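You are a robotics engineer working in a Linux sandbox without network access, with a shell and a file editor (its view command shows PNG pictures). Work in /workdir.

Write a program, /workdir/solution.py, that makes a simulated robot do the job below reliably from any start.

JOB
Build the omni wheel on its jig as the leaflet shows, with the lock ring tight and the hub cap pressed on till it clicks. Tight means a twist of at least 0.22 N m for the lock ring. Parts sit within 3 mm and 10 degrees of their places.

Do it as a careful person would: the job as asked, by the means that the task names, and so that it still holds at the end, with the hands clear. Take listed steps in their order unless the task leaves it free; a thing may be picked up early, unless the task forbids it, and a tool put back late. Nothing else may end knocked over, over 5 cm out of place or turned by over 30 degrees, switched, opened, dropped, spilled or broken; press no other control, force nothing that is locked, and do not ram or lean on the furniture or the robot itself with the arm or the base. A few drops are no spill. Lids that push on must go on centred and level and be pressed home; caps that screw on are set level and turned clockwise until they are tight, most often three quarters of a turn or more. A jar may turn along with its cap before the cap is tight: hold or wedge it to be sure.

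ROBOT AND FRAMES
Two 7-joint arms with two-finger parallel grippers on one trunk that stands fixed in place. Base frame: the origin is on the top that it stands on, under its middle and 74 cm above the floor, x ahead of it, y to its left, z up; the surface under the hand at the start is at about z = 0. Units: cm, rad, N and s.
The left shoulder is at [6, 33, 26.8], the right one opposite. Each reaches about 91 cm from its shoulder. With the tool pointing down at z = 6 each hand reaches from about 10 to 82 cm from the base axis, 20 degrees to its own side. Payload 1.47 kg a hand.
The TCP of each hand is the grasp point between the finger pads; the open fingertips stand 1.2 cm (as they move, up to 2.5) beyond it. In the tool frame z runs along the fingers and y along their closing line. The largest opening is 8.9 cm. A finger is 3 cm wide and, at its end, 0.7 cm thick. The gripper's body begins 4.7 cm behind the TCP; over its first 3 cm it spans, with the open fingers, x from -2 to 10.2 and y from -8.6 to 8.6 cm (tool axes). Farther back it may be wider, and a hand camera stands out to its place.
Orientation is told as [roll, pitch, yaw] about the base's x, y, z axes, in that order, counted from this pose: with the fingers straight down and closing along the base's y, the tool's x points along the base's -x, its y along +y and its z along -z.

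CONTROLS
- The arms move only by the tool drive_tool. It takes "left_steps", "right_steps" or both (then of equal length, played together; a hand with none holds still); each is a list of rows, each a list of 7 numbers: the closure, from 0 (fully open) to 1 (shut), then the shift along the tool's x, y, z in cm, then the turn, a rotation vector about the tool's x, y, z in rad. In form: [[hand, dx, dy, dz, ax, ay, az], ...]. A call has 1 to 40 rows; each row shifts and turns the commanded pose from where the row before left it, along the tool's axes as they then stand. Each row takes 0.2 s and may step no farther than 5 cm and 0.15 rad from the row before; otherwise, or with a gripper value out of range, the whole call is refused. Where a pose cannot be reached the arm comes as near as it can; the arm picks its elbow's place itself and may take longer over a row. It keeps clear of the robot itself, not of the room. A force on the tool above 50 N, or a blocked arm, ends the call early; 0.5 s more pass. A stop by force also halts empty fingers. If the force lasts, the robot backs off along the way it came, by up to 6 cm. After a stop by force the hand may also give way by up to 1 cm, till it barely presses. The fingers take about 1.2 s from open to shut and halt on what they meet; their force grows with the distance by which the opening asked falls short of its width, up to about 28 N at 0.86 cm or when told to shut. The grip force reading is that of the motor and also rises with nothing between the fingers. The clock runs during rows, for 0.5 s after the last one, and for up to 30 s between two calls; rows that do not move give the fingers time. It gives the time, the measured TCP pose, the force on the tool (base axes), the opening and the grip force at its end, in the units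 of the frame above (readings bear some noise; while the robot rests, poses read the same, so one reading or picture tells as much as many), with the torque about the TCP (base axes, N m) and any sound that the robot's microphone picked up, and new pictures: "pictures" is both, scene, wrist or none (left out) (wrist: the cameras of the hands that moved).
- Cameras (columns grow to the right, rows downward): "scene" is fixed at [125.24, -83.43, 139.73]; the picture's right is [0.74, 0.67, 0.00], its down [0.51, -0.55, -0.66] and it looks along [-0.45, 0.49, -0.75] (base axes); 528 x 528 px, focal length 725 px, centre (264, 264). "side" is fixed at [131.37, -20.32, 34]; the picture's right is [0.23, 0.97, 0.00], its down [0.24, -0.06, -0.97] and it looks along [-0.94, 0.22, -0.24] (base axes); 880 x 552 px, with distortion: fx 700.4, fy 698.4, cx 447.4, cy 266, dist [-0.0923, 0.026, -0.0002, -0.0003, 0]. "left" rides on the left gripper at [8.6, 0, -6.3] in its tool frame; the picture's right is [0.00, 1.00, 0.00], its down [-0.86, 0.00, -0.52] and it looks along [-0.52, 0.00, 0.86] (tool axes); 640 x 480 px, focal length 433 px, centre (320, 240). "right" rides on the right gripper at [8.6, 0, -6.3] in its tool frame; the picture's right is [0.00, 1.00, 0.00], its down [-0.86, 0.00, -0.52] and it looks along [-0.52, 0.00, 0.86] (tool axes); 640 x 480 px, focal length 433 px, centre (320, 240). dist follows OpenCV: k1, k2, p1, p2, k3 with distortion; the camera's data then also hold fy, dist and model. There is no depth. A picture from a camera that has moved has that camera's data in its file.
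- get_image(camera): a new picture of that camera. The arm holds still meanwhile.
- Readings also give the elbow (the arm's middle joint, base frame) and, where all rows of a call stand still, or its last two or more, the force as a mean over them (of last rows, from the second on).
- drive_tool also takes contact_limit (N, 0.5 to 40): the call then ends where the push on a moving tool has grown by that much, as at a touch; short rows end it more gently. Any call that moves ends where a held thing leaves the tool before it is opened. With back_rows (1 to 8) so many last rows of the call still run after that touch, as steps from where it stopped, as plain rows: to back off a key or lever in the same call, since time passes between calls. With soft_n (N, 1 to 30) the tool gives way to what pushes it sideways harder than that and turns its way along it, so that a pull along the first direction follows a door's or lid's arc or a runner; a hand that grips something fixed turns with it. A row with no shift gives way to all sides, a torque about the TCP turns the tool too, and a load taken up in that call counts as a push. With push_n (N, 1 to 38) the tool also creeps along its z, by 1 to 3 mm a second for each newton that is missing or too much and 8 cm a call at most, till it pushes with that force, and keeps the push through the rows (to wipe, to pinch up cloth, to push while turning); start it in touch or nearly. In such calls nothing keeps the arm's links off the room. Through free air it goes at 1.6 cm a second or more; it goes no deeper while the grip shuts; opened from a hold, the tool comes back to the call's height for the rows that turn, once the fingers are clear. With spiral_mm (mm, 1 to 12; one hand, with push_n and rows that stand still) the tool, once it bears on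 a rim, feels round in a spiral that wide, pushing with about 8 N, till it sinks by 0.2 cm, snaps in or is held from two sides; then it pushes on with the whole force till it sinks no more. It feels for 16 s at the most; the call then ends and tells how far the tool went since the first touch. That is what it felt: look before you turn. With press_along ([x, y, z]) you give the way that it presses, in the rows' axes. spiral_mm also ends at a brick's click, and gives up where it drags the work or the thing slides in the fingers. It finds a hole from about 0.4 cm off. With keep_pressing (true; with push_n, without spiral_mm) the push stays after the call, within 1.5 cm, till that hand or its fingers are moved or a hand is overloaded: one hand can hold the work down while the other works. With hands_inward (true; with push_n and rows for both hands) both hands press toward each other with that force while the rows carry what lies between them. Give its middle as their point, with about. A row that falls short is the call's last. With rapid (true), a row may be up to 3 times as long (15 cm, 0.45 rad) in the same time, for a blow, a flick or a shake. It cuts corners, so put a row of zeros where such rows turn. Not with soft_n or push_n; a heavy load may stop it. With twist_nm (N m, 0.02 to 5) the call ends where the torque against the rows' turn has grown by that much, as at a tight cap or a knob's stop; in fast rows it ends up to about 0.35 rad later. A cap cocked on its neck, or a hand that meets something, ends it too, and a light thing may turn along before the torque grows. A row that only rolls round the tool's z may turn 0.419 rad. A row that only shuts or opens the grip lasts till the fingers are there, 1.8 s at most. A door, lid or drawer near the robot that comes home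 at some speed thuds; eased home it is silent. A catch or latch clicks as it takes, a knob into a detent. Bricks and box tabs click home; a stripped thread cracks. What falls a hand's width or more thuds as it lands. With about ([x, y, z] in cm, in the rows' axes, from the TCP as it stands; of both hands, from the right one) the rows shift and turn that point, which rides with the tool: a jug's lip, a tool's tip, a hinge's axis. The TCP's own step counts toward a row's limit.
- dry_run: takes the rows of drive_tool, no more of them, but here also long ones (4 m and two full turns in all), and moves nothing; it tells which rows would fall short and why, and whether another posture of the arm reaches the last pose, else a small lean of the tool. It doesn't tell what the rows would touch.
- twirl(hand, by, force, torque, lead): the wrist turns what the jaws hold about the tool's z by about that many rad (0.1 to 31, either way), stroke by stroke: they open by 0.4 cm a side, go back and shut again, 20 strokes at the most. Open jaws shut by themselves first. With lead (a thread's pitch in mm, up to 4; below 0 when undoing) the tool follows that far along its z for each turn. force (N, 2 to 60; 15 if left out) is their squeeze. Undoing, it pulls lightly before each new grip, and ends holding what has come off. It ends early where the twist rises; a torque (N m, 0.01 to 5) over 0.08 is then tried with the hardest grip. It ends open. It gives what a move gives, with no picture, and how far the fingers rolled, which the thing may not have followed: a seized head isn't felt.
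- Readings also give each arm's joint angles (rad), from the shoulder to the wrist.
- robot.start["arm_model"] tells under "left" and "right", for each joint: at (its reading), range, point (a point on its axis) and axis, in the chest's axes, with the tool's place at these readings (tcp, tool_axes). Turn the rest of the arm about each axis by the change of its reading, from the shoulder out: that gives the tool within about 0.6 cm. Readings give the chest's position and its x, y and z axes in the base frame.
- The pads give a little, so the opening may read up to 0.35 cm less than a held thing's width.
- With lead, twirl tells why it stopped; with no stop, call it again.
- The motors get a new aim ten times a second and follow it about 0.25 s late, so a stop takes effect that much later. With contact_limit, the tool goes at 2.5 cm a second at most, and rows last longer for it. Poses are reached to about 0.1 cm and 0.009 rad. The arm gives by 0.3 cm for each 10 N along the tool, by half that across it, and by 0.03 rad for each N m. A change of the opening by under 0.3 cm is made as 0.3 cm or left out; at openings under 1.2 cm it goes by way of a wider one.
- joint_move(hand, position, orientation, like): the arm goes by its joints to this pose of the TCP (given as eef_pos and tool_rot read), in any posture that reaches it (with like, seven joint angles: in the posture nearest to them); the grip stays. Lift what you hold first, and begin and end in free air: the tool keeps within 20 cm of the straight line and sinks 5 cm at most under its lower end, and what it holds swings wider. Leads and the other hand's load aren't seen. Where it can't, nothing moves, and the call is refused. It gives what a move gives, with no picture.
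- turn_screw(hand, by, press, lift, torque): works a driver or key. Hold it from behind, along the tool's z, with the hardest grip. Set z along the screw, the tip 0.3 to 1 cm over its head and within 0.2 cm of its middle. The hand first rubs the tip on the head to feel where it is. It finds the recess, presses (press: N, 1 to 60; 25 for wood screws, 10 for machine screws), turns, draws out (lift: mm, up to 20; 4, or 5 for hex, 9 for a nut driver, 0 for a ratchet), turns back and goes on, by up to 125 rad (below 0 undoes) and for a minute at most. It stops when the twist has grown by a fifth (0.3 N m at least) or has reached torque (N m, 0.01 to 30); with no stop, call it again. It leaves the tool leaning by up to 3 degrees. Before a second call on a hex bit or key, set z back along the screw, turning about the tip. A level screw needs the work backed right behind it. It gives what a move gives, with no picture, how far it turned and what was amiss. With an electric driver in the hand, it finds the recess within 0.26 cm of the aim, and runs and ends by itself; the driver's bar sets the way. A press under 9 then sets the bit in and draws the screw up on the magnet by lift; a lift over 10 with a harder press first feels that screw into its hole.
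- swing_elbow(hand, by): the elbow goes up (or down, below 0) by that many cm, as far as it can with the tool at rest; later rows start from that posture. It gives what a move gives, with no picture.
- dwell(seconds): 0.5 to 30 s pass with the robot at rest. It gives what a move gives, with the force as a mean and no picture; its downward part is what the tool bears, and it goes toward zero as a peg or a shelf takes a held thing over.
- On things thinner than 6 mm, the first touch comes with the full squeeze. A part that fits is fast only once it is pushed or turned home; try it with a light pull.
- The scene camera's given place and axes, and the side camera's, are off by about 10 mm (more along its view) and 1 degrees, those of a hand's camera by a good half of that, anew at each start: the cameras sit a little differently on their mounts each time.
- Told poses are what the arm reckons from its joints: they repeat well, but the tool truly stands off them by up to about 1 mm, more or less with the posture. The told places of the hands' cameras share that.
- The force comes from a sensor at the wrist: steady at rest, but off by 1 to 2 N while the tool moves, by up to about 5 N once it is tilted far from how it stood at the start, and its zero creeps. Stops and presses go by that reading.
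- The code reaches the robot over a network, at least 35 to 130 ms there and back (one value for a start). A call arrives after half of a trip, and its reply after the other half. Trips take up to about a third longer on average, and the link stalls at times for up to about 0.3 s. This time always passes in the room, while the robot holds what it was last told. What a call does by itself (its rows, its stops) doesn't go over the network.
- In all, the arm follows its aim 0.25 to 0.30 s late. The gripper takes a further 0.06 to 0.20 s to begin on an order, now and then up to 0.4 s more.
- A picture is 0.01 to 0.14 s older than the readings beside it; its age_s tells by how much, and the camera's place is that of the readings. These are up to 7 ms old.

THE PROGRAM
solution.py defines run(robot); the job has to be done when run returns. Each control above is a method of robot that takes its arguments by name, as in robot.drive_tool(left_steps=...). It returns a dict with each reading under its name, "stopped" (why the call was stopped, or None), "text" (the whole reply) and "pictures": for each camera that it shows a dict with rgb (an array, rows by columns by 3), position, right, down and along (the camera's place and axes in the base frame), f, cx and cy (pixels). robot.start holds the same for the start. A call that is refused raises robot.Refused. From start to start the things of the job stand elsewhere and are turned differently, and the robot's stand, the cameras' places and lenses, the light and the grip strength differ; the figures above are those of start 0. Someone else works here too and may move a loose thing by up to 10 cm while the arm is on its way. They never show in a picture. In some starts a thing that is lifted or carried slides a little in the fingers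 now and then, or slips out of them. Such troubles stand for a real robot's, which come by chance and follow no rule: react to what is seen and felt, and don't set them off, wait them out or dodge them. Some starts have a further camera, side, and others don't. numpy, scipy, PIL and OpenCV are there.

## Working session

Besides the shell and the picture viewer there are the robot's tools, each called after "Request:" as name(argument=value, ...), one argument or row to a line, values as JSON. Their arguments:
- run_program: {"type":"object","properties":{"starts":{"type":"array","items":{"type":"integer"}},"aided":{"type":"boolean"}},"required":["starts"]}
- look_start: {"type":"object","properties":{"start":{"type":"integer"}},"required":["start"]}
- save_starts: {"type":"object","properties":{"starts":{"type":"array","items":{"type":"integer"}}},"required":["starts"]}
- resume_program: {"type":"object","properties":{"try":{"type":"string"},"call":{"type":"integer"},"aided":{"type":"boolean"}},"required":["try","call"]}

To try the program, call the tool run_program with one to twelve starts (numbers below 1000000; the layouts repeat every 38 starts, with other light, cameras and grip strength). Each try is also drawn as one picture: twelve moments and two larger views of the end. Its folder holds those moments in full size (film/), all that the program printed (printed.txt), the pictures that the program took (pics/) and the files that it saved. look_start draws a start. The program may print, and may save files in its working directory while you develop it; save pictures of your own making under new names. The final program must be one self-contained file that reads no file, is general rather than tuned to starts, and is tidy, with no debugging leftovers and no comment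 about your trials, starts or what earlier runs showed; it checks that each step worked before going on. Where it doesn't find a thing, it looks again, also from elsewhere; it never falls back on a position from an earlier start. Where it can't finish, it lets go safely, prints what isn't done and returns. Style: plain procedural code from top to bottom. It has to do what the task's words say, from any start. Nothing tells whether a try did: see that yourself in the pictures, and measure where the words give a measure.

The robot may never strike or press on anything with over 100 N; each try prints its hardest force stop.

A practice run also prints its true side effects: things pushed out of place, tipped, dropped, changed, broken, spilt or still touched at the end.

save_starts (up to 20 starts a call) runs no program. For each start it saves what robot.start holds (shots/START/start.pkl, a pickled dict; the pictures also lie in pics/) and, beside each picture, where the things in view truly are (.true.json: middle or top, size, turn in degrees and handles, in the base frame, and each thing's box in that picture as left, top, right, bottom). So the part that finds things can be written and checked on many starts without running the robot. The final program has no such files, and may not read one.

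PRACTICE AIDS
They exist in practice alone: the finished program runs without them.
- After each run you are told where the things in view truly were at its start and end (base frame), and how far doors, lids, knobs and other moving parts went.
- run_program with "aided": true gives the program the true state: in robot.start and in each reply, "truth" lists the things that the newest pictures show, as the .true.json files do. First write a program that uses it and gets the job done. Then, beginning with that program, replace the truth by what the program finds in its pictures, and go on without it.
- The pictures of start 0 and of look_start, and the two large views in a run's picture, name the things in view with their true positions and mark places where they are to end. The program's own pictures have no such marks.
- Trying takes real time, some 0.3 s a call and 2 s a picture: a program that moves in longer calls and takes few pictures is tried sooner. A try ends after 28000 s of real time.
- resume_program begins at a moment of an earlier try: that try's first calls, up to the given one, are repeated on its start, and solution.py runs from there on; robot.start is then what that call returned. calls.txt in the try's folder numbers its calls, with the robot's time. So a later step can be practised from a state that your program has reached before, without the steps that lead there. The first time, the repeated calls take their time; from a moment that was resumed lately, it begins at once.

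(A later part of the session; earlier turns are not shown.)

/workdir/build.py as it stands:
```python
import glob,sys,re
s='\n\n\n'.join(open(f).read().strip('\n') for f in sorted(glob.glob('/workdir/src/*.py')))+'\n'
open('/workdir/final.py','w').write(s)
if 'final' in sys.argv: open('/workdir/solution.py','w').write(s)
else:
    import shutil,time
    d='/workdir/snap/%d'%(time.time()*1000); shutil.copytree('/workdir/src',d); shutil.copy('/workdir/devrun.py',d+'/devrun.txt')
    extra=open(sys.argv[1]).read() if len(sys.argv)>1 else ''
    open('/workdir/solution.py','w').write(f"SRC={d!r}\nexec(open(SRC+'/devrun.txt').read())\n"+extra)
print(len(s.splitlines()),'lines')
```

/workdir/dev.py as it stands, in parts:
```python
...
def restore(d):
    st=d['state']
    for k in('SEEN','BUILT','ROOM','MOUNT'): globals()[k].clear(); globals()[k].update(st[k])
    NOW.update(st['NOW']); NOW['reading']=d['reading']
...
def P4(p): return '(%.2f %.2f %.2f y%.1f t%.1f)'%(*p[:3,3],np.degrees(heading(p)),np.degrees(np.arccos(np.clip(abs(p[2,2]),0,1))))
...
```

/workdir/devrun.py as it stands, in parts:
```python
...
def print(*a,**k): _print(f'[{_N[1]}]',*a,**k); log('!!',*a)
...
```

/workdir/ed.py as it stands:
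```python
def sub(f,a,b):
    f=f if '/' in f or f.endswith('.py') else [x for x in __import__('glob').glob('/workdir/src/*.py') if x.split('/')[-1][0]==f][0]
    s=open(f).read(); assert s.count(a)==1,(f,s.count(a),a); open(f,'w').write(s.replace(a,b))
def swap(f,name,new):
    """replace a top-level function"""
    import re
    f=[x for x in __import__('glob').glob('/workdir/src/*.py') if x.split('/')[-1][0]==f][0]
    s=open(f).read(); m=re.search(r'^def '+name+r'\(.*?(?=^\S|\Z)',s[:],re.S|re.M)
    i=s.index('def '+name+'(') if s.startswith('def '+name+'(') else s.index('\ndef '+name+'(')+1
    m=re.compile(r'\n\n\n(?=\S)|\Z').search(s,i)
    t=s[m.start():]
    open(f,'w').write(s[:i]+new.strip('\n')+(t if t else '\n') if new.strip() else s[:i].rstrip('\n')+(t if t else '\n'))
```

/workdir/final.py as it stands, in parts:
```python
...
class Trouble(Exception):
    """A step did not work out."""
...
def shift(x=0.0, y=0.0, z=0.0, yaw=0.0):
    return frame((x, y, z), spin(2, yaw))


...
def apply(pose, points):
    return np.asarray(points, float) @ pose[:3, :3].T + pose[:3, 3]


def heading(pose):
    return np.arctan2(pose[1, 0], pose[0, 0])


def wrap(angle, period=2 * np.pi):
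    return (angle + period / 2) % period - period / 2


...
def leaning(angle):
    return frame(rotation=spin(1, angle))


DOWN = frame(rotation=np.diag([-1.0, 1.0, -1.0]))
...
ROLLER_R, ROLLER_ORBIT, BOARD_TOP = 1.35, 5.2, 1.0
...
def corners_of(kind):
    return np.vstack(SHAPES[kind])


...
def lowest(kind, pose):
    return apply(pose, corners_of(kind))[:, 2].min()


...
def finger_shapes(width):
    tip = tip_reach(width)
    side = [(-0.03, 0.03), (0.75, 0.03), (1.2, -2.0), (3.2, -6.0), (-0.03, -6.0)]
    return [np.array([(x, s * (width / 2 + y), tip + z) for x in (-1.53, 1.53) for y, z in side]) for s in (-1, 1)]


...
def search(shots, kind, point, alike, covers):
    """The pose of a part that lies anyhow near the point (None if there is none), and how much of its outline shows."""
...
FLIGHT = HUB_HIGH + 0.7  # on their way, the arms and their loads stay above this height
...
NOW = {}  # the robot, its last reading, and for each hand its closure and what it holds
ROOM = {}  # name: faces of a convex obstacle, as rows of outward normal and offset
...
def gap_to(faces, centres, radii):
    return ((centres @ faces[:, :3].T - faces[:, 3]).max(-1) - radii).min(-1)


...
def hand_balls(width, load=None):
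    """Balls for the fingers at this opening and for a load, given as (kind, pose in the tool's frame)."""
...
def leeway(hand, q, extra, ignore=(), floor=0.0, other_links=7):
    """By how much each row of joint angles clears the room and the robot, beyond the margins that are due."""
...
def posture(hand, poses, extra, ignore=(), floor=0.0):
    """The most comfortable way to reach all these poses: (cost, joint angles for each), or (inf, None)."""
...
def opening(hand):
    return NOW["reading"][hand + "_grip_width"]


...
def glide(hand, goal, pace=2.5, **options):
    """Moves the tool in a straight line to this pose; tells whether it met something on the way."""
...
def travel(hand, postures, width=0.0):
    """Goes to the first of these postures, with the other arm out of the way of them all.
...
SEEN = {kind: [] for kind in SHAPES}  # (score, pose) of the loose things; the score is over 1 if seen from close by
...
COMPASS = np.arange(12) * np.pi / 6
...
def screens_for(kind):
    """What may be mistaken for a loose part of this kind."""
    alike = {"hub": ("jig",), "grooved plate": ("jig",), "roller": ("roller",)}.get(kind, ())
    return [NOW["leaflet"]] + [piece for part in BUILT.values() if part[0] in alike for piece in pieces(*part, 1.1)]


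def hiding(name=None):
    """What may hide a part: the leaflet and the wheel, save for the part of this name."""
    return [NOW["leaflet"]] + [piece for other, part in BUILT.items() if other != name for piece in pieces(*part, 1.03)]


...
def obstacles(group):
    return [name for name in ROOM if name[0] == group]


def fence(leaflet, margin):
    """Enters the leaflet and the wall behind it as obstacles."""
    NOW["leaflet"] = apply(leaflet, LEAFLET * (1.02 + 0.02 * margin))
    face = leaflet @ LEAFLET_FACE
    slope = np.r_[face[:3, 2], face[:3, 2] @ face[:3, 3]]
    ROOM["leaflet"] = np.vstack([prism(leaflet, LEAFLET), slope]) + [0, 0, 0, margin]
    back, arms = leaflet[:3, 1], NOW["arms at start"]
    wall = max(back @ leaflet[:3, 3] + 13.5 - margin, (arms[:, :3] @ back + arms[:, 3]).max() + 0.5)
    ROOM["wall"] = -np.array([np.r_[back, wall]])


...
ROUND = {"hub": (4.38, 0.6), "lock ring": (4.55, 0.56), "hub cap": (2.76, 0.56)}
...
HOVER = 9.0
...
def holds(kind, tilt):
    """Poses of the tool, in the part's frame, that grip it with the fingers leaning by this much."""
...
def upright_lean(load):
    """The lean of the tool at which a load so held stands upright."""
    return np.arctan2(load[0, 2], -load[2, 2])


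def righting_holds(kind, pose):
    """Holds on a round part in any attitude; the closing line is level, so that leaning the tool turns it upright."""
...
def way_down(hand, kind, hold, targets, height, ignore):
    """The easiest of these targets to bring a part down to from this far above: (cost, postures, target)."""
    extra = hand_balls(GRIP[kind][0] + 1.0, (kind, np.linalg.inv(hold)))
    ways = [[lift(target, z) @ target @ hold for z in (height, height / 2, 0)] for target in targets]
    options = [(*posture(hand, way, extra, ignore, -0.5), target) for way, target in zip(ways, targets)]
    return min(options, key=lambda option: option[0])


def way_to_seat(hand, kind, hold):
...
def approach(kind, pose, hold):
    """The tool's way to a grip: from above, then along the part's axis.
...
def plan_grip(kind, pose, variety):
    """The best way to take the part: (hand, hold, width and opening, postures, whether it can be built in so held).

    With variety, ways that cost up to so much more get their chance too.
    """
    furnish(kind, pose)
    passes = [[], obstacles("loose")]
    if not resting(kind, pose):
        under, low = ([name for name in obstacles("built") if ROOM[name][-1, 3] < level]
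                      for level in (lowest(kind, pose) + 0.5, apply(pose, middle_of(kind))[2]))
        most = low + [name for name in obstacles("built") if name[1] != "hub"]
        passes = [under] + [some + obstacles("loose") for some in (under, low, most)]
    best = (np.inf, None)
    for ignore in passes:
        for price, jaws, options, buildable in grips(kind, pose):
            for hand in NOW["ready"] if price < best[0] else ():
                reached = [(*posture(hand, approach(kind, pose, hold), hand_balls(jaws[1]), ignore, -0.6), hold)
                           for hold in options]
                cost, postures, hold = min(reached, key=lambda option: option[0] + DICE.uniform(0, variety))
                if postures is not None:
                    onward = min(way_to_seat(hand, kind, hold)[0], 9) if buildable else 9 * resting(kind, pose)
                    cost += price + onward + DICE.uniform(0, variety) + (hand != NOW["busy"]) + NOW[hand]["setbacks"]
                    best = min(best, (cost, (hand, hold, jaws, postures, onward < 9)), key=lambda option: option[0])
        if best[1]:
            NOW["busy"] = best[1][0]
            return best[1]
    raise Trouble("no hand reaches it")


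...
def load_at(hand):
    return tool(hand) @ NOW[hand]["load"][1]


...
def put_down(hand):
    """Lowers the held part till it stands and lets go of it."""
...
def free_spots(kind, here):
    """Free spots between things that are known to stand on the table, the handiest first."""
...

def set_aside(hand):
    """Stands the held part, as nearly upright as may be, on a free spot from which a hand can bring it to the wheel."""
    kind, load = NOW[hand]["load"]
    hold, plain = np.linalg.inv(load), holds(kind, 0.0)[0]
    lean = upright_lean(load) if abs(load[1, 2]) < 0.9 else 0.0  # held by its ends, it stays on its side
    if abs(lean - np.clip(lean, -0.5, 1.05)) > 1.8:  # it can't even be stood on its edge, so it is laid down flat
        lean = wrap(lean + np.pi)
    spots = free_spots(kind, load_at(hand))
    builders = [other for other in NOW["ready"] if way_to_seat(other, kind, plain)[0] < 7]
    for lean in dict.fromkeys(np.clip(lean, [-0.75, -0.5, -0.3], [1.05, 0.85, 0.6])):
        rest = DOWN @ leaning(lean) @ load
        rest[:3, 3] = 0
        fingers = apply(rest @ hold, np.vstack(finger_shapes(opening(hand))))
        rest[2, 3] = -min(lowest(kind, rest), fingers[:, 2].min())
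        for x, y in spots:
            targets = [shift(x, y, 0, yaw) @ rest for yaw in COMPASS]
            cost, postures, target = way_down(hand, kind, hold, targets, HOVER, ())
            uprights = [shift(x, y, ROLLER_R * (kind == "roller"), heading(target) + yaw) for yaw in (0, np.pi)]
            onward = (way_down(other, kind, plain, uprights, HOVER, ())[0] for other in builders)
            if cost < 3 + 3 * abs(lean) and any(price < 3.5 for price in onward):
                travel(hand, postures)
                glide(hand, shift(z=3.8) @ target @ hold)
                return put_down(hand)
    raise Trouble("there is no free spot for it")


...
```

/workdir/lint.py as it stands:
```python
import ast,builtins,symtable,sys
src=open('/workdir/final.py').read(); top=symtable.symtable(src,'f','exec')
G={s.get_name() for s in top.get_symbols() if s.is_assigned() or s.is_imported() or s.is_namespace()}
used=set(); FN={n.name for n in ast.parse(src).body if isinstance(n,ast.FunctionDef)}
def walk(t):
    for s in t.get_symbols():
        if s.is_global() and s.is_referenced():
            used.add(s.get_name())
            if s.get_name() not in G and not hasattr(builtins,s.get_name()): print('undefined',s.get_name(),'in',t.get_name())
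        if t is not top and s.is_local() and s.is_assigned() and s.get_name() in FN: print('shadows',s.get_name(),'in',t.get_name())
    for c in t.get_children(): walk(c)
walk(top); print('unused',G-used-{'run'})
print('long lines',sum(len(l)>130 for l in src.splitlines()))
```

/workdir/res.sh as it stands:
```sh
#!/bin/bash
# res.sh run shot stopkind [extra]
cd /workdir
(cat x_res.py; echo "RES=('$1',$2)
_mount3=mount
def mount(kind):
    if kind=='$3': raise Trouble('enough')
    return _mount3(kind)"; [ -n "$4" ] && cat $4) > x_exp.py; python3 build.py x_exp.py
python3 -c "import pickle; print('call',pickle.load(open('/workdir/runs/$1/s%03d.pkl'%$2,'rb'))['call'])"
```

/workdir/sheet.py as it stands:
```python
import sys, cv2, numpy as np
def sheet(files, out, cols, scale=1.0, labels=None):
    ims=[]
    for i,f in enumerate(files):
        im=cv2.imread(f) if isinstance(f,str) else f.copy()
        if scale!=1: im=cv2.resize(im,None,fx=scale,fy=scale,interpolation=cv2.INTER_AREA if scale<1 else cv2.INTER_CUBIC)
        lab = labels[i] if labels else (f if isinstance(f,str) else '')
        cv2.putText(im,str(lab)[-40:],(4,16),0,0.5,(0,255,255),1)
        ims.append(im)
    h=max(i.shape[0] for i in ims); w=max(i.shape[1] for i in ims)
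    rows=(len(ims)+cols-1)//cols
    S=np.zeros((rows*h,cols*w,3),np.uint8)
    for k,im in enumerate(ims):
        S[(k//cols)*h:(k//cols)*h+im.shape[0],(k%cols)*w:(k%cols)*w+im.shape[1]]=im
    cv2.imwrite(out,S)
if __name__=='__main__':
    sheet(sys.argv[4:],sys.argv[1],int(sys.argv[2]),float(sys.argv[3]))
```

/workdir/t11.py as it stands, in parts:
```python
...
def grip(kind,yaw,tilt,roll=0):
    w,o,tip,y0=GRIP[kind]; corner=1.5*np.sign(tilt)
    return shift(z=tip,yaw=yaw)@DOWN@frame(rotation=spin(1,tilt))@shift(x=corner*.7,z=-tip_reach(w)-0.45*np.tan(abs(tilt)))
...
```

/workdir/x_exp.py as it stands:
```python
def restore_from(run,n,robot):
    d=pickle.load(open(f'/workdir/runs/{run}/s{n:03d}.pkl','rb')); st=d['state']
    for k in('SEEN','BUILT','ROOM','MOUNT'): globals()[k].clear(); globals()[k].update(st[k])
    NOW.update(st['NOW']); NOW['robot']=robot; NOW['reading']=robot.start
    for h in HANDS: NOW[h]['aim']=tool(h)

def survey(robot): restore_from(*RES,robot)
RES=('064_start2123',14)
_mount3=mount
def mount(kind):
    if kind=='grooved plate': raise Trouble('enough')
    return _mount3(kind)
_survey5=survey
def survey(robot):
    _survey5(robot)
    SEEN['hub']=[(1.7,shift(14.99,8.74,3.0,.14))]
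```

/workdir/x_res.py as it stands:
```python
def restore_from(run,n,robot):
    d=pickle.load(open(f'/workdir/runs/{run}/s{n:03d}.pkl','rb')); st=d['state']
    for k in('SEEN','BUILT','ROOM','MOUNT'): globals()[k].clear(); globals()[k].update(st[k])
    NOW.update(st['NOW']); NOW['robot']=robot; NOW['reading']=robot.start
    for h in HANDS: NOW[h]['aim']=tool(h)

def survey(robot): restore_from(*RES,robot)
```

View /workdir/runs/066_start2141/film.png

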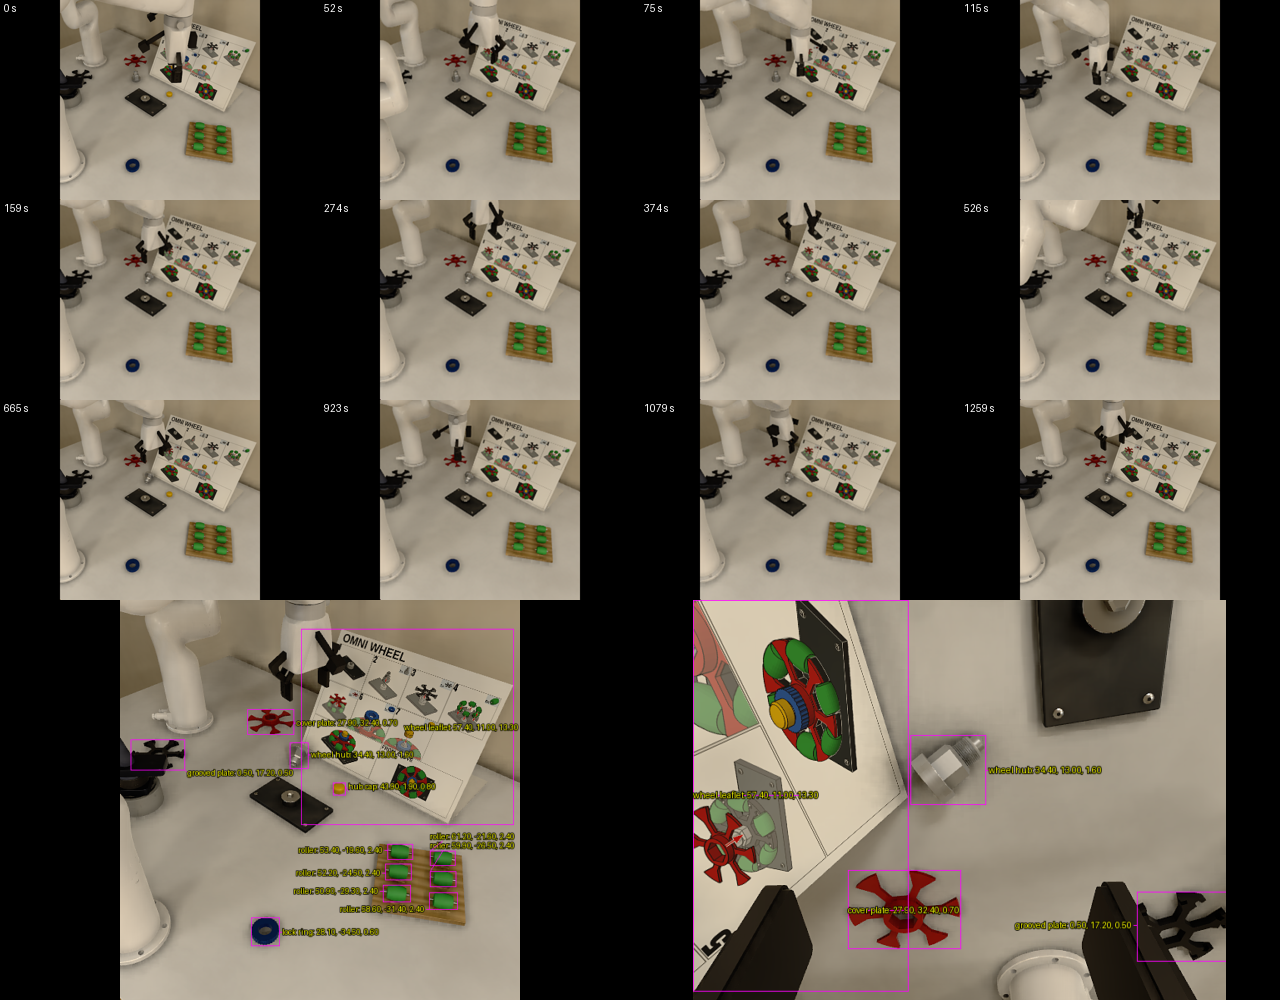

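```bash
cd /workdir && cut -c1-200 runs/066_start2143/log.txt | grep -v "fit fit_round\|hunt\|polish\|judge" | sed -n 8,90p
```

```text
[50 t=99 r=163] fit_round hub [11, 12] (20.98 -24.54 -0.06 y-16.9 t0.0) 0.82 mid [ 20.98 -24.54   2.74] tilt 0 truth [([21.0, -24.7, 2.8], 0)] [103.0]
[50 t=99 r=163]   fit take hub [12] (20.96 -24.51 0.00 y-16.7 t0.0) 0.81   err -0.04 0.19 0.00 yaw 0 
[55 t=105 r=168]   fit take hub [13] (20.97 -24.50 0.00 y-16.2 t0.0) 0.88   err -0.03 0.20 0.00 yaw 1 
[55 t=105 r=168] seen_in_hand 0.88 ()
[56 t=106 r=169]     drive_tool {} (20.96 -24.54 13.15 y133.4 t0.2) F [-0.1, 0.2, 0.1] T [-0.03, -0.02, 0.0] stopped in row 4 (left hand): the held thing left the tool
[56 t=106 r=169] !! hub: it slipped out of the fingers
[81 t=151 r=235] examine hub mid [ 13.97 -22.27   1.64] tilt 108 truth [([14.0, -22.4, 1.6], 108)]
[81 t=151 r=235] plan_grip hub (16.23 -23.67 2.50 y-121.2 t72.1) right lean -0.83 direct True q [-2.4   1.49 -1.09  2.85  0.95  1.46  1.75]
[95 t=194 r=262] !! hub: the right hand fell short
[121 t=238 r=330] examine hub mid [ 13.92 -22.4    1.64] tilt 108 truth [([14.0, -22.4, 1.6], 108)]
[121 t=238 r=330] plan_grip hub (16.18 -23.80 2.50 y85.2 t72.2) left lean 2.38 direct True q [ 1.25  0.93  0.02  1.21  0.3   1.4  -2.54]
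[136 t=283 r=365]     drive_tool {'contact_limit': 3} (22.04 -24.14 3.00 y-150.2 t60.0) F [-0.1, 2.6, 1.0] T [-0.19, 0.05, 0.31] stopped in row 10 (left hand): touch
[138 t=285 r=367] let_go (20.91 -24.76 2.22 y98.5 t76.4) up 0.23 tool (22.01 -24.06 3.12 y-150.2 t60.0)
[176 t=367 r=477] examine hub mid [ 17.44 -26.62   1.64] tilt 108 truth [([17.4, -26.7, 1.6], 108)]
[176 t=367 r=477] plan_grip hub (19.76 -25.32 2.50 y147.6 t72.1) left lean 2.38 direct True q [ 1.07  0.66  0.14  1.75  0.61  0.77 -1.9 ]
[188 t=405 r=509]     drive_tool {'contact_limit': 3} (21.85 -23.41 2.89 y-150.1 t60.3) F [0.0, 2.4, 0.6] T [-0.15, 0.05, 0.3] stopped in row 10 (left hand): touch
[190 t=407 r=511] let_go (20.96 -23.92 2.22 y97.2 t76.1) up 0.24 tool (21.83 -23.34 2.97 y-150.1 t60.3)
[213 t=447 r=574] examine hub mid [ 17.29 -25.85   1.63] tilt 108 truth [([17.3, -26.0, 1.6], 108)]
[213 t=447 r=574] plan_grip hub (19.66 -24.64 2.50 y118.5 t72.0) left lean 2.38 direct True q [ 1.08  0.66  0.13  1.76  0.61  0.79 -1.94]
[223 t=483 r=601]     drive_tool {'contact_limit': 3} (21.62 -25.06 2.89 y-149.8 t60.3) F [-0.1, 2.7, 0.9] T [-0.14, 0.04, 0.27] stopped in row 10 (left hand): touch
[225 t=485 r=602] let_go (20.75 -25.55 2.17 y118.8 t76.5) up 0.23 tool (21.58 -24.98 2.98 y-149.8 t60.3)
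[248 t=526 r=665] examine hub mid [ 17.4  -27.4    1.64] tilt 108 truth [([17.4, -27.5, 1.6], 108)]
[248 t=526 r=666] plan_grip hub (19.63 -25.95 2.50 y-57.5 t72.1) left lean 2.38 direct True q [ 1.06  0.66  0.17  1.76  0.61  0.72 -1.84]
[259 t=563 r=686]     drive_tool {'contact_limit': 3} (21.41 -23.31 2.89 y-149.9 t60.3) F [-0.3, 2.4, 0.8] T [-0.14, 0.03, 0.29] stopped in row 10 (left hand): touch
[261 t=565 r=688] let_go (20.53 -23.87 2.20 y-59.7 t76.4) up 0.24 tool (21.38 -23.26 3.02 y-149.9 t60.3)
[286 t=608 r=737] examine hub mid [ 17.24 -25.61   1.64] tilt 108 truth [([17.2, -25.7, 1.6], 108)]
[286 t=608 r=737] plan_grip hub (19.53 -24.26 2.49 y91.4 t72.2) left lean 2.38 direct True q [ 1.03  0.63  0.19  1.81  0.6   0.72 -1.89]
[297 t=644 r=758]     drive_tool {'contact_limit': 3} (22.03 -25.03 2.85 y-149.9 t60.3) F [0.1, 2.3, 1.2] T [-0.11, 0.0, 0.26] stopped in row 10 (left hand): touch
[299 t=647 r=759] let_go (21.17 -25.58 2.18 y143.3 t76.3) up 0.24 tool (22.04 -24.99 2.96 y-149.9 t60.3)
[325 t=691 r=810] examine hub mid [ 17.93 -27.39   1.63] tilt 108 truth [([17.9, -27.5, 1.6], 108)]
[325 t=691 r=811] plan_grip hub (20.31 -26.19 2.50 y-87.3 t72.0) left lean 2.38 direct True q [ 1.13  0.7   0.06  1.67  0.63  0.84 -1.94]
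[335 t=726 r=831]     drive_tool {'contact_limit': 3} (21.70 -23.69 2.93 y-150.1 t60.2) F [-0.2, 2.3, 1.1] T [-0.11, 0.01, 0.28] stopped in row 10 (left hand): touch
[337 t=728 r=832] let_go (20.81 -24.26 2.17 y-41.2 t76.4) up 0.23 tool (21.68 -23.71 3.06 y-150.1 t60.2)
[375 t=806 r=908] examine hub mid [ 16.9  -26.36   1.64] tilt 108 truth [([16.9, -26.5, 1.6], 108)]
[375 t=806 r=908] plan_grip hub (19.18 -24.99 2.50 y-59.3 t72.1) left lean 2.38 direct True q [ 1.04  0.64  0.19  1.79  0.6   0.72 -1.87]
[385 t=838 r=928]     drive_tool {'contact_limit': 3} (21.76 -24.85 2.88 y-149.7 t60.2) F [-0.1, 2.3, 0.6] T [-0.14, 0.04, 0.3] stopped in row 10 (left hand): touch
[387 t=840 r=929] let_go (20.83 -25.39 2.14 y-59.5 t76.5) up 0.23 tool (21.73 -24.81 3.01 y-149.7 t60.2)
[424 t=916 r=1002] examine hub mid [ 17.11 -27.11   1.62] tilt 108 truth [([17.1, -27.3, 1.6], 108)]
[424 t=916 r=1002] plan_grip hub (19.38 -25.72 2.49 y-36.8 t72.0) left lean 2.38 direct True q [ 1.07  0.66  0.16  1.76  0.61  0.73 -1.86]
[430 t=940 r=1013]     drive_tool {'contact_limit': 12} (19.76 -25.49 6.82 y-148.5 t28.7) F [-0.3, 1.1, 0.7] T [-0.1, -0.04, 0.07] stopped in row 2 (left hand): the held thing left the tool
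[430 t=940 r=1013] !! hub: it slipped out of the fingers
[457 t=988 r=1064] examine hub mid [ 16.84 -26.84   1.64] tilt 108 truth [([16.8, -27.0, 1.6], 108)]
[457 t=988 r=1064] plan_grip hub (19.22 -25.65 2.50 y143.1 t72.1) left lean 2.38 direct True q [ 1.11  0.68  0.1   1.72  0.62  0.81 -1.93]
[468 t=1025 r=1086]     drive_tool {'contact_limit': 3} (22.01 -23.55 2.86 y-150.0 t60.1) F [0.0, 2.5, 1.0] T [-0.11, 0.04, 0.28] stopped in row 10 (left hand): touch
[470 t=1027 r=1087] let_go (21.09 -24.10 2.15 y99.3 t76.4) up 0.23 tool (21.89 -23.59 2.96 y-150.0 t60.1)
[495 t=1070 r=1136] examine hub mid [ 17.31 -25.71   1.63] tilt 108 truth [([17.3, -25.8, 1.6], 108)]
[495 t=1070 r=1136] plan_grip hub (19.57 -24.30 2.50 y-60.0 t72.0) left lean 2.39 direct True q [ 1.13  0.62  0.07  1.81  0.7   0.74 -1.93]
[507 t=1106 r=1156]     drive_tool {'contact_limit': 3} (21.78 -24.19 2.81 y-150.1 t60.2) F [-0.1, 2.5, 1.0] T [-0.12, 0.03, 0.28] stopped in row 10 (left hand): touch
[509 t=1108 r=1157] let_go (20.91 -24.76 2.14 y-58.5 t76.5) up 0.23 tool (21.72 -24.11 2.92 y-150.1 t60.2)
[536 t=1158 r=1211] examine hub mid [ 17.55 -26.84   1.63] tilt 108 truth [([17.6, -26.9, 1.6], 108)]
[536 t=1158 r=1212] plan_grip hub (19.97 -25.73 2.50 y91.2 t72.0) left lean 2.39 direct True q [ 1.14  0.7   0.06  1.67  0.63  0.86 -1.97]
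[546 t=1194 r=1229]     drive_tool {'contact_limit': 3} (21.39 -24.41 2.95 y-149.7 t60.2) F [-0.1, 1.9, 1.2] T [-0.1, -0.03, 0.28] stopped in row 10 (left hand): touch
[548 t=1196 r=1230] let_go (20.53 -24.96 2.20 y137.7 t76.6) up 0.23 tool (21.37 -24.36 3.05 y-149.7 t60.2)
[573 t=1239 r=1275] examine hub mid [ 17.54 -26.65   1.63] tilt 108 truth [([17.5, -26.8, 1.6], 108)]
[573 t=1239 r=1276] plan_grip hub (19.83 -25.28 2.48 y156.2 t72.3) left lean 2.38 direct True q [ 1.06  0.66  0.16  1.77  0.61  0.74 -1.88]
[584 t=1276 r=1293]     drive_tool {'contact_limit': 3} (21.49 -23.37 2.95 y-149.7 t60.1) F [0.0, 2.0, 1.0] T [-0.12, -0.01, 0.29] stopped in row 10 (left hand): touch
[586 t=1279 r=1294] let_go (20.52 -23.88 2.23 y91.4 t76.5) up 0.23 tool (21.49 -23.37 3.03 y-149.7 t60.1)
[609 t=1320 r=1341] examine hub mid [ 17.21 -25.85   1.64] tilt 108 truth [([17.2, -26.0, 1.6], 108)]
[609 t=1320 r=1341] plan_grip hub (19.41 -24.35 2.50 y-56.2 t72.0) left lean -2.13 direct True q [1.21 0.6  0.08 1.81 0.31 0.68 1.63]
[621 t=1364 r=1361]     drive_tool {'contact_limit': 3} (20.94 -23.80 3.34 y59.9 t42.7) F [0.1, 1.1, 0.6] T [-0.07, 0.05, 0.1] stopped in row 10 (left hand): touch
[623 t=1366 r=1362] let_go (20.54 -24.45 2.24 y-29.7 t79.7) up 0.18 tool (20.92 -23.78 3.46 y59.8 t42.7)
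[652 t=1422 r=1419] examine hub mid [ 18.79 -27.38   1.64] tilt 108 truth [([18.8, -27.5, 1.6], 108)]
[652 t=1422 r=1419] plan_grip hub (20.14 -25.08 2.50 y-57.6 t72.1) left lean 2.13 direct True q [ 1.24  0.58  0.05  1.88  0.3   0.53 -1.06]
[663 t=1463 r=1440]     drive_tool {'contact_limit': 3} (21.58 -24.87 2.81 y-150.4 t60.2) F [-0.4, 2.2, 1.4] T [-0.09, -0.07, 0.32] stopped in row 10 (left hand): touch
[665 t=1465 r=1441] let_go (20.73 -25.45 1.95 y-21.8 t61.9) up 0.47 tool (21.56 -24.86 2.92 y-150.4 t60.2)
[692 t=1511 r=1491] examine hub mid [ 15.63 -28.39   1.64] tilt 108 truth [([15.6, -28.5, 1.6], 108)]
[692 t=1511 r=1491] plan_grip hub (17.90 -27.00 2.50 y120.8 t72.0) left lean -2.14 direct True q [1.28 0.67 0.04 1.69 0.32 0.74 1.62]
[704 t=1554 r=1511]     drive_tool {'contact_limit': 3} (32.58 -8.94 3.40 y30.1 t42.9) F [-0.4, 1.8, 0.6] T [-0.16, -0.06, 0.2] stopped in row 10 (left hand): touch
[706 t=1556 r=1512] let_go (31.87 -9.25 2.20 y120.3 t79.4) up 0.18 tool (32.58 -8.93 3.48 y30.1 t42.9)
[726 t=1594 r=1555] examine hub mid [ 28.72 -11.02   1.64] tilt 108 truth [([28.7, -11.2, 1.6], 108)]
[726 t=1594 r=1555] plan_grip hub (31.04 -9.72 2.50 y148.1 t72.0) left lean 1.63 direct True q [ 1.33  0.41 -0.19  2.12 -0.28  0.67 -1.25]
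[737 t=1636 r=1579]     drive_tool {'contact_limit': 3} (21.80 -25.04 2.74 y-150.1 t60.2) F [-0.5, 2.5, 1.4] T [-0.11, -0.02, 0.3] stopped in row 10 (left hand): touch
[739 t=1638 r=1580] let_go (20.90 -25.55 1.20 y63.7 t33.4) up 0.84 tool (21.90 -24.98 2.83 y-150.1 t60.2)
[762 t=1681 r=1639] examine hub mid [ 21.36 -25.15   2.81] tilt 0 truth [([21.3, -25.3, 2.8], 0)]
[762 t=1681 r=1641] plan_grip hub (21.36 -25.16 0.00 y-59.0 t0.0) left lean -0.10 direct True q [ 1.35  0.63 -0.02  1.74 -0.09  0.71 -2.25]
[767 t=1705 r=1654] fit_round hub [124] (21.34 -25.15 0.00 y0.2 t0.0) 0.90 mid [ 21.34 -25.15   2.8 ] tilt 0 truth [([21.3, -25.3, 2.8], 0)] [120.0]
[767 t=1705 r=1656] plan_grip hub (21.34 -25.15 0.00 y0.2 t0.0) left lean -0.10 direct True q [ 1.35  0.63 -0.02  1.74 -0.09  0.71 -2.26]
[771 t=1711 r=1659] fit_round hub [124, 125] (21.36 -25.17 -0.06 y0.5 t0.0) 0.87 mid [ 21.36 -25.17   2.74] tilt 0 truth [([21.3, -25.3, 2.8], 0)] [120.0]
[771 t=1711 r=1660]   fit take hub [125] (21.31 -25.15 0.00 y0.4 t0.0) 0.86   err 0.01 0.15 0.00 yaw 0 
[776 t=1717 r=1664]   fit take hub [126] (21.35 -25.10 0.00 y0.7 t0.0) 0.88   err -0.05 0.10 0.00 yaw 1 
[776 t=1717 r=1664] seen_in_hand 0.89 ()
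[780 t=1721 r=1668] seen_in_hand 0.83 (0.7090909090909091,)
[780 t=1721 r=1668] check_load [-0.01 -0.02  0.05 -0.   -0.    0.  ] w 2.81
```

```bash
cd /workdir && cat > e51.py <<'EOF'
from ed import *
sub('f','''    """Enters the leaflet and the wall behind it as obstacles."""''','''    """Enters the leaflet, with and without a margin to spare, and the wall behind it as obstacles."""''')
sub('f','''    back, arms = leaflet[:3, 1], NOW["arms at start"]
''','''    ROOM["bare leaflet"] = ROOM["leaflet"] - [0, 0, 0, 1.8]
    back, arms = leaflet[:3, 1], NOW["arms at start"]
''')
sub('g','''    for ignore in passes:
''','''    for ignore in passes + [passes[-1] + ["leaflet"]]:
''')
swap('g','set_aside','''def handy(kind, pose, builders):
    """Whether a part let go at this pose can be taken on from there: to be stood up, or by a builder to the wheel."""
    if kind in ROUND and abs(pose[2, 2]) < 0.8:
        best = sorted(righting_holds(kind, pose), key=lambda grip: grip[0])[:3]
        ways = (posture(hand, approach(kind, pose, hold), hand_balls(wide), (), -0.6)
                for _, (_, wide), (hold,), _ in best for hand in NOW["ready"])
    else:
        uprights = [shift(*pose[:2, 3], ROLLER_R * (kind == "roller"), heading(pose) + yaw) for yaw in (0, np.pi)]
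        ways = (way_down(hand, kind, holds(kind, 0.0)[0], uprights, HOVER, ()) for hand in builders)
    return any(way[0] < 3.5 for way in ways)


def set_aside(hand):
    """Stands the held part, as nearly upright as may be, on a free spot from which a hand can take it further."""
    kind, load = NOW[hand]["load"]
    hold = np.linalg.inv(load)
    lean = upright_lean(load) if abs(load[1, 2]) < 0.9 else 0.0  # held by its ends, it stays on its side
    if abs(lean - np.clip(lean, -0.5, 1.05)) > 1.8:  # it can't even be stood on its edge, so it is laid down flat
        lean = wrap(lean + np.pi)
    spots = free_spots(kind, load_at(hand))
    builders = [other for other in NOW["ready"] if way_to_seat(other, kind, holds(kind, 0.0)[0])[0] < 7]
    for lean in dict.fromkeys(np.clip(lean, [-0.75, -0.5, -0.3], [1.05, 0.85, 0.6])):
        rest = DOWN @ leaning(lean) @ load
        rest[:3, 3] = 0
        fingers = apply(rest @ hold, np.vstack(finger_shapes(opening(hand))))
        rest[2, 3] = -min(lowest(kind, rest), fingers[:, 2].min())
        for x, y in spots:
            targets = [shift(x, y, 0, yaw) @ rest for yaw in COMPASS]
            cost, postures, target = way_down(hand, kind, hold, targets, HOVER, ())
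            if cost < 3 + 3 * abs(lean) and handy(kind, target, builders):
                travel(hand, postures)
                glide(hand, shift(z=3.8) @ target @ hold)
                return put_down(hand)
    raise Trouble("there is no free spot for it")
''')
EOF
PYTHONPATH=. python3 e51.py && python3 wrapl.py -v; python3 lint.py; sed -n 30,60p dev.py
cat > t47.py <<'EOF'
from dev import *
d=load('066_start2141',23); restore(d)
print([ (s,P4(p)) for s,p in SEEN['hub']])
import copy
d2=load('066_start2141',22)
shots=[load('066_start2141',n) for n in (20,21,22)]
pose,share=search(shots,'hub',np.array([34.4,13,2.]),screens_for('hub')[:-1],hiding()[1:]); print(P4(pose),share, gap_to(ROOM['leaflet']-[0,0,0,1.5],apply(pose,corners_of('hub'))[None],0))
for m in (1.5,1.8,2.2,2.6,3.0):
    ROOM['bare leaflet']=ROOM['leaflet']-[0,0,0,m]
    try:
        r=plan_grip('hub',pose,0.3); print(m,r[0],r[2],upright_lean(np.linalg.inv(r[1])),r[3][-1], leeway(r[0],r[3],hand_balls(r[2][1]),floor=FLIGHT))
    except Trouble as e: print(m,e)
EOF
python3 t47.py
```

```text
unused set()
long lines 0
def start(n):
    st=pickle.load(open(f'/workdir/shots/{n}/start.pkl','rb')); NOW['reading']=st
    for h in HANDS: NOW[h]={'closure':0,'load':None}
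    for h in MOUNT: MOUNT[h]=np.zeros(6)
    return st
def things(n):
    T={}
    for f in glob.glob(f'/workdir/shots/{n}/pics/*.true.json'):
        for t in json.load(open(f))['things']: T[(t['name'],tuple(t['centre']))]=t
    return list(T.values())
def restore(d):
    st=d['state']
    for k in('SEEN','BUILT','ROOM','MOUNT'): globals()[k].clear(); globals()[k].update(st[k])
    NOW.update(st['NOW']); NOW['reading']=d['reading']
V=lambda p:between(np.eye(4),p)
def P4(p): return '(%.2f %.2f %.2f y%.1f t%.1f)'%(*p[:3,3],np.degrees(heading(p)),np.degrees(np.arccos(np.clip(abs(p[2,2]),0,1))))
def tp(d,kind,near=None):
    T=[t for t in d['reading'].get('truth',[]) if t['name']=={'hub':'wheel hub'}.get(kind,kind)]
    if not T: return None
    t=min(T,key=lambda t:np.hypot(t['centre'][0]-near[0],t['centre'][1]-near[1])) if near is not None else T[0]
    return shift(*t['centre'][:2],t['centre'][2] if kind=='roller' else t['foot_top_z'][0],np.radians(t['yaw']+90*(kind=='roller')))
[]
(35.36 15.55 2.41 y130.2 t71.8) 0.8305084745762712 [0.648]
1.5 right (4.38, 6.08) 1.6376864537719091 [ 1.129  0.453 -0.102  2.129  0.279  0.327  2.709] [ 4.253 -0.387 -4.747]
1.8 right (4.38, 6.08) 1.6376864537719091 [ 1.129  0.453 -0.102  2.129  0.279  0.327  2.709] [ 4.253 -0.387 -4.747]
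2.2 right (4.38, 6.08) 1.6376864537719091 [ 1.129  0.453 -0.102  2.129  0.279  0.327  2.709] [ 4.253 -0.387 -4.747]
2.6 right (4.38, 6.08) 1.6376864537719091 [ 1.129  0.453 -0.102  2.129  0.279  0.327  2.709] [ 4.253 -0.387 -4.747]
3.0 right (4.38, 6.08) 1.6376864537719091 [ 1.129  0.453 -0.102  2.129  0.279  0.327  2.709] [ 4.253 -0.387 -4.747]
```

```bash
cd /workdir && cat > x_seen2.py <<'EOF'
_survey5=survey
def survey(robot):
    _survey5(robot)
    ROOM['bare leaflet']=ROOM['leaflet']-[0,0,0,1.8]
    SEEN['hub']=[(1.7,shift(34.4,13,3.0,.14))]
EOF
./res.sh 066_start2141 22 "grooved plate" x_seen2.py; grep -n "polish" runs/066_start2143/log.txt | head -12 | cut -c1-90
```

```text
1926 lines
call 86
28:[70 t=125 r=194] polish hub [14, 15, 16] 0.86 mid [ 13.97 -22.23   1.62] tilt 108 truth
29:[70 t=125 r=198] polish hub [14, 15, 16] 0.37 mid [ 15.3  -22.09   2.56] tilt 77 truth 
32:[81 t=151 r=229] polish hub [17, 18, 19] 0.77 mid [ 13.97 -22.27   1.5 ] tilt 108 truth
33:[81 t=151 r=235] polish hub [17, 18, 19] 0.25 mid [ 14.79 -22.93   5.57] tilt 94 truth 
39:[111 t=214 r=295] polish hub [20, 21, 22] 0.35 mid [ 14.86 -22.38   2.6 ] tilt 74 truth
40:[111 t=214 r=298] polish hub [20, 21, 22] 0.78 mid [ 13.91 -22.38   1.57] tilt 108 trut
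43:[121 t=238 r=325] polish hub [23, 24, 25] 0.77 mid [ 13.92 -22.4    1.59] tilt 108 trut
44:[121 t=238 r=330] polish hub [23, 24, 25] 0.29 mid [ 14.88 -22.82   3.38] tilt 25 truth
51:[157 t=311 r=401] polish hub [26, 27, 28] 0.40 mid [ 19.34 -25.64   3.24] tilt 14 truth
52:[157 t=311 r=404] polish hub [26, 27, 28] 0.44 mid [ 18.68 -26.15   2.15] tilt 110 trut
55:[176 t=367 r=473] polish hub [29, 30, 31] 0.88 mid [ 17.44 -26.62   1.54] tilt 108 trut
56:[176 t=367 r=477] polish hub [29, 30, 31] 0.88 mid [ 17.44 -26.62   1.54] tilt 108 trut
```

Request:
resume_program(
  try="066_start2141",
  call=86,
  aided=true,
)

```text
start 2141: the program ran to its end; ended at 359 s after 91 calls; force stops 0; side effects: none; picture: runs/067_start2141/film.png
truly, at the start (base frame, cm): wheel hub middle [28.6, 14.5, 2.8], turned -74.0 degrees; grooved plate middle [0.5, 17.2, 0.5], turned 30.0 degrees; cover plate middle [27.9, 32.4, 0.7], turned -48.0 degrees; roller middle [50.9, -29.3, 2.4], turned -104.0 degrees; roller middle [58.6, -31.4, 2.4], turned 76.0 degrees; roller middle [52.2, -24.5, 2.4], turned -104.0 degrees; roller middle [59.9, -26.5, 2.4], turned 76.0 degrees; roller middle [53.4, -19.6, 2.4], turned -104.0 degrees; roller middle [61.2, -21.6, 2.4], turned -104.0 degrees; lock ring middle [28.1, -34.5, 0.6], turned 7.0 degrees; hub cap middle [43.9, 1.9, 0.8], turned -40.0 degrees; wheel leaflet middle [57.1, 10.8, 13.3], turned -43.0 degrees; roller board middle [56.0, -25.5, 0.7], turned -14.0 degrees
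truly, at the end (base frame, cm): wheel hub middle [32.9, -2.5, 5.3], turned 134.0 degrees; grooved plate middle [0.5, 17.2, 0.5], turned 30.0 degrees; cover plate middle [27.9, 32.4, 0.7], turned -48.0 degrees; roller middle [50.9, -29.3, 2.4], turned -104.0 degrees; roller middle [58.6, -31.4, 2.4], turned 76.0 degrees; roller middle [52.2, -24.5, 2.4], turned -104.0 degrees; roller middle [59.9, -26.5, 2.4], turned 76.0 degrees; roller middle [53.4, -19.6, 2.4], turned -104.0 degrees; roller middle [61.2, -21.6, 2.4], turned -104.0 degrees; lock ring middle [28.1, -34.5, 0.6], turned 7.0 degrees; hub cap middle [43.9, 1.9, 0.8], turned -40.0 degrees; wheel leaflet middle [57.4, 11.0, 13.3], turned -44.0 degrees; roller board middle [56.0, -25.5, 0.7], turned -14.0 degrees
[90] Stopped: enough.
[91] Not put on: grooved plate, roller, cover plate, lock ring, hub cap.
```

```bash
cd /workdir && cat > x_seen2.py <<'EOF'
_survey5=survey
def survey(robot):
    _survey5(robot)
    ROOM['bare leaflet']=ROOM['leaflet']-[0,0,0,1.8]
    SEEN['hub']=[(1.7,shift(17.4,-26.6,3.0,.14))]
EOF
./res.sh 066_start2143 31 "grooved plate" x_seen2.py
```

```text
1926 lines
call 176
```

Request:
resume_program(
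  try="066_start2143",
  call=176,
  aided=true,
)

```text
start 2143: the program ran to its end; ended at 966 s after 270 calls; force stops 0; side effects: none; picture: runs/068_start2143/film.png
truly, at the start (base frame, cm): wheel hub middle [21.0, -24.7, 2.8], turned 103.0 degrees; grooved plate middle [33.0, 7.3, 0.5], turned 29.0 degrees; cover plate middle [18.0, -11.8, 0.7], turned 101.0 degrees; roller middle [25.8, -40.9, 2.4], turned -173.0 degrees; roller middle [26.6, -48.9, 2.4], turned 7.0 degrees; roller middle [30.7, -40.3, 2.4], turned -173.0 degrees; roller middle [31.6, -48.3, 2.4], turned 7.0 degrees; roller middle [35.7, -39.8, 2.4], turned -173.0 degrees; roller middle [36.6, -47.7, 2.4], turned -173.0 degrees; lock ring middle [21.7, -58.3, 0.6], turned 99.0 degrees; hub cap middle [30.3, -60.7, 0.8], turned 16.0 degrees; wheel leaflet middle [54.1, -37.5, 13.3], turned -95.0 degrees
truly, at the end (base frame, cm): wheel hub middle [31.5, -25.0, 5.3], turned 150.0 degrees; grooved plate middle [33.0, 7.3, 0.5], turned 29.0 degrees; cover plate middle [18.0, -11.8, 0.7], turned 101.0 degrees; roller middle [25.8, -40.9, 2.4], turned -173.0 degrees; roller middle [26.6, -48.9, 2.4], turned 7.0 degrees; roller middle [30.7, -40.3, 2.4], turned -173.0 degrees; roller middle [31.6, -48.3, 2.4], turned 7.0 degrees; roller middle [35.7, -39.8, 2.4], turned -173.0 degrees; roller middle [36.6, -47.7, 2.4], turned -173.0 degrees; lock ring middle [21.7, -58.3, 0.6], turned 99.0 degrees; hub cap middle [30.3, -60.7, 0.8], turned 16.0 degrees; roller board middle [31.2, -44.3, 0.7], turned -83.0 degrees; wheel leaflet middle [54.1, -37.5, 13.3], turned -95.0 degrees
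[110] hub: it slipped out of the fingers
[267] Stopped: enough.
[268] Not put on: grooved plate, roller, cover plate, lock ring, hub cap.
```

```bash
cd /workdir && cut -c1-200 runs/068_start2143/log.txt | grep -v "fit fit_round\|hunt\|polish\|judge" | head -40
```

```text
[24 t=416 r=307] examine hub mid [ 17.44 -26.64   1.64] tilt 108 truth [([17.4, -26.7, 1.6], 108)]
[24 t=416 r=308] plan_grip hub (19.76 -25.32 2.50 y147.3 t72.0) left lean 2.38 direct True q [ 1.07  0.66  0.14  1.75  0.61  0.77 -1.9 ]
[36 t=458 r=340]     drive_tool {'contact_limit': 3} (21.76 -26.39 2.94 y-119.6 t60.2) F [0.4, 1.4, 0.1] T [-0.12, 0.15, 0.12] stopped in row 10 (left hand): touch
[38 t=460 r=342] let_go (21.20 -27.32 2.20 y127.8 t76.2) up 0.24 tool (21.72 -26.28 3.03 y-119.7 t60.2)
[65 t=512 r=411] examine hub mid [ 19.46 -30.21   1.64] tilt 108 truth [([19.4, -30.3, 1.6], 108)]
[65 t=512 r=411] plan_grip hub (20.89 -27.96 2.51 y-32.4 t71.9) left lean 1.89 direct True q [ 1.34  0.76 -0.    1.49  0.    0.89 -0.8 ]
[77 t=557 r=441]     drive_tool {'contact_limit': 3} (22.05 -23.25 3.04 y-150.2 t60.2) F [0.1, 2.0, 0.6] T [-0.15, 0.05, 0.27] stopped in row 10 (left hand): touch
[79 t=559 r=442] let_go (21.18 -23.79 1.78 y-60.2 t47.7) up 0.67 tool (22.08 -23.26 3.15 y-150.2 t60.2)
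[103 t=606 r=508] examine hub mid [ 15.11 -27.16   1.64] tilt 108 truth [([15.1, -27.3, 1.6], 108)]
[103 t=606 r=508] plan_grip hub (17.42 -25.84 2.50 y119.8 t72.1) left lean -2.13 direct True q [1.26 0.64 0.06 1.75 0.32 0.72 1.59]
[110 t=640 r=530]     drive_tool {'contact_limit': 12} (17.60 -25.72 8.37 y29.8 t14.5) F [-0.2, 0.8, 0.2] T [-0.08, -0.01, 0.02] stopped in row 2 (left hand): the held thing left the tool
[110 t=640 r=530] !! hub: it slipped out of the fingers
[122 t=656 r=542] refused right [ 1.7  -0.45  0.03  1.1   0.02  2.49  1.55] [ 2.   -0.45  0.    1.1   0.    2.49  1.6 ] [ 1.36  0.3   0.06  1.52 -0.22  1.09  0.72]
[124 t=658 r=543] refused right [ 1.78 -0.45  0.05  1.1   0.03  2.49  1.52] [ 2.   -0.45  0.    1.1   0.    2.49  1.6 ] [ 1.36  0.3   0.06  1.52 -0.22  1.09  0.72]
[145 t=696 r=594] examine hub mid [ 15.54 -26.26   1.62] tilt 108 truth [([15.5, -26.4, 1.6], 108)]
[145 t=696 r=594] plan_grip hub (17.73 -24.75 2.49 y-61.3 t71.9) left lean 2.39 direct True q [ 1.11  0.61  0.14  1.85  0.68  0.67 -1.86]
[157 t=738 r=626]     drive_tool {'contact_limit': 3} (21.60 -26.22 2.96 y-119.8 t60.1) F [0.3, 1.6, 0.4] T [-0.07, 0.12, 0.11] stopped in row 10 (left hand): touch
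[159 t=740 r=628] let_go (21.13 -27.15 2.17 y-25.9 t76.6) up 0.23 tool (21.58 -26.13 3.07 y-119.8 t60.1)
[187 t=792 r=696] examine hub mid [ 19.49 -29.68   1.61] tilt 108 truth [([19.5, -29.8, 1.6], 108)]
[187 t=792 r=697] plan_grip hub (20.74 -27.33 2.48 y63.7 t72.1) left lean 1.88 direct True q [ 1.34  0.74 -0.    1.52  0.    0.87 -0.72]
[199 t=834 r=731]     drive_tool {'contact_limit': 3} (21.66 -23.45 2.81 y-150.0 t60.2) F [-0.2, 2.3, 0.9] T [-0.13, 0.01, 0.28] stopped in row 10 (left hand): touch
[201 t=837 r=733] let_go (20.79 -23.94 1.54 y-150.6 t47.5) up 0.68 tool (21.66 -23.42 2.94 y-150.0 t60.2)
[232 t=892 r=805] examine hub mid [ 20.49 -23.99   2.8 ] tilt 0 truth [([20.5, -24.1, 2.8], 0)]
[232 t=892 r=806] plan_grip hub (20.49 -24.00 0.00 y150.3 t0.0) left lean 0.10 direct True q [ 1.35  0.58 -0.02  1.84 -0.03  0.63  0.31]
[237 t=924 r=838] fit_round hub [37] (20.53 -24.03 0.00 y30.6 t0.0) 0.88 mid [ 20.53 -24.03   2.8 ] tilt 0 truth [([20.5, -24.1, 2.8], 0)] [150.0]
[237 t=924 r=839] plan_grip hub (20.53 -24.03 0.00 y30.6 t0.0) left lean -0.00 direct True q [ 1.32  0.63 -0.    1.72  0.    0.79  0.28]
[241 t=928 r=843] fit_round hub [37, 38] (20.51 -24.01 -0.08 y30.5 t0.0) 0.87 mid [ 20.51 -24.01   2.72] tilt 0 truth [([20.5, -24.1, 2.8], 0)] [150.0]
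[241 t=928 r=843]   fit take hub [38] (20.54 -24.07 0.00 y30.5 t0.0) 0.85   err 0.04 0.03 0.00 yaw 1 
[246 t=935 r=850]   fit take hub [39] (20.58 -24.06 0.00 y30.9 t0.0) 0.85   err 0.08 0.04 0.00 yaw -0 
[246 t=935 r=850] seen_in_hand 0.86 ()
[250 t=940 r=857] seen_in_hand 0.88 (0.6895622895622896,)
[250 t=940 r=857] check_load [ 0.01 -0.    0.    0.    0.   -0.  ] w 2.81
[250 t=940 r=857]   fit remeasure jig [40] (31.54 -24.91 0.00 y90.0 t0.0) 0.99  
[253 t=945 r=863] seen_in_hand 0.88 (0.6895622895622896,)
[253 t=945 r=863] check_load [-0.    0.   -0.02  0.    0.   -0.  ] w 2.81
[255 t=948 r=867]     drive_tool {'contact_limit': 4} (31.50 -24.94 6.64 y-60.4 t0.1) F [0.0, 0.3, 0.9] T [0.03, 0.0, 0.01] stopped in row 10 (left hand): touch
[255 t=948 r=867] bring (31.54 -24.91 2.50 y30.0 t0.0) part (31.55 -24.96 2.48 y29.8 t0.1) q [ 1.15  0.73  0.02  1.47 -0.01  0.94  0.11]
[257 t=951 r=869] let_go (31.55 -24.96 2.48 y29.8 t0.1) up 1.00 tool (31.42 -24.90 12.58 y-60.4 t0.1)
[267 t=964 r=881] mount =========== hub done
[267 t=964 r=881] !! Stopped: enough.
```

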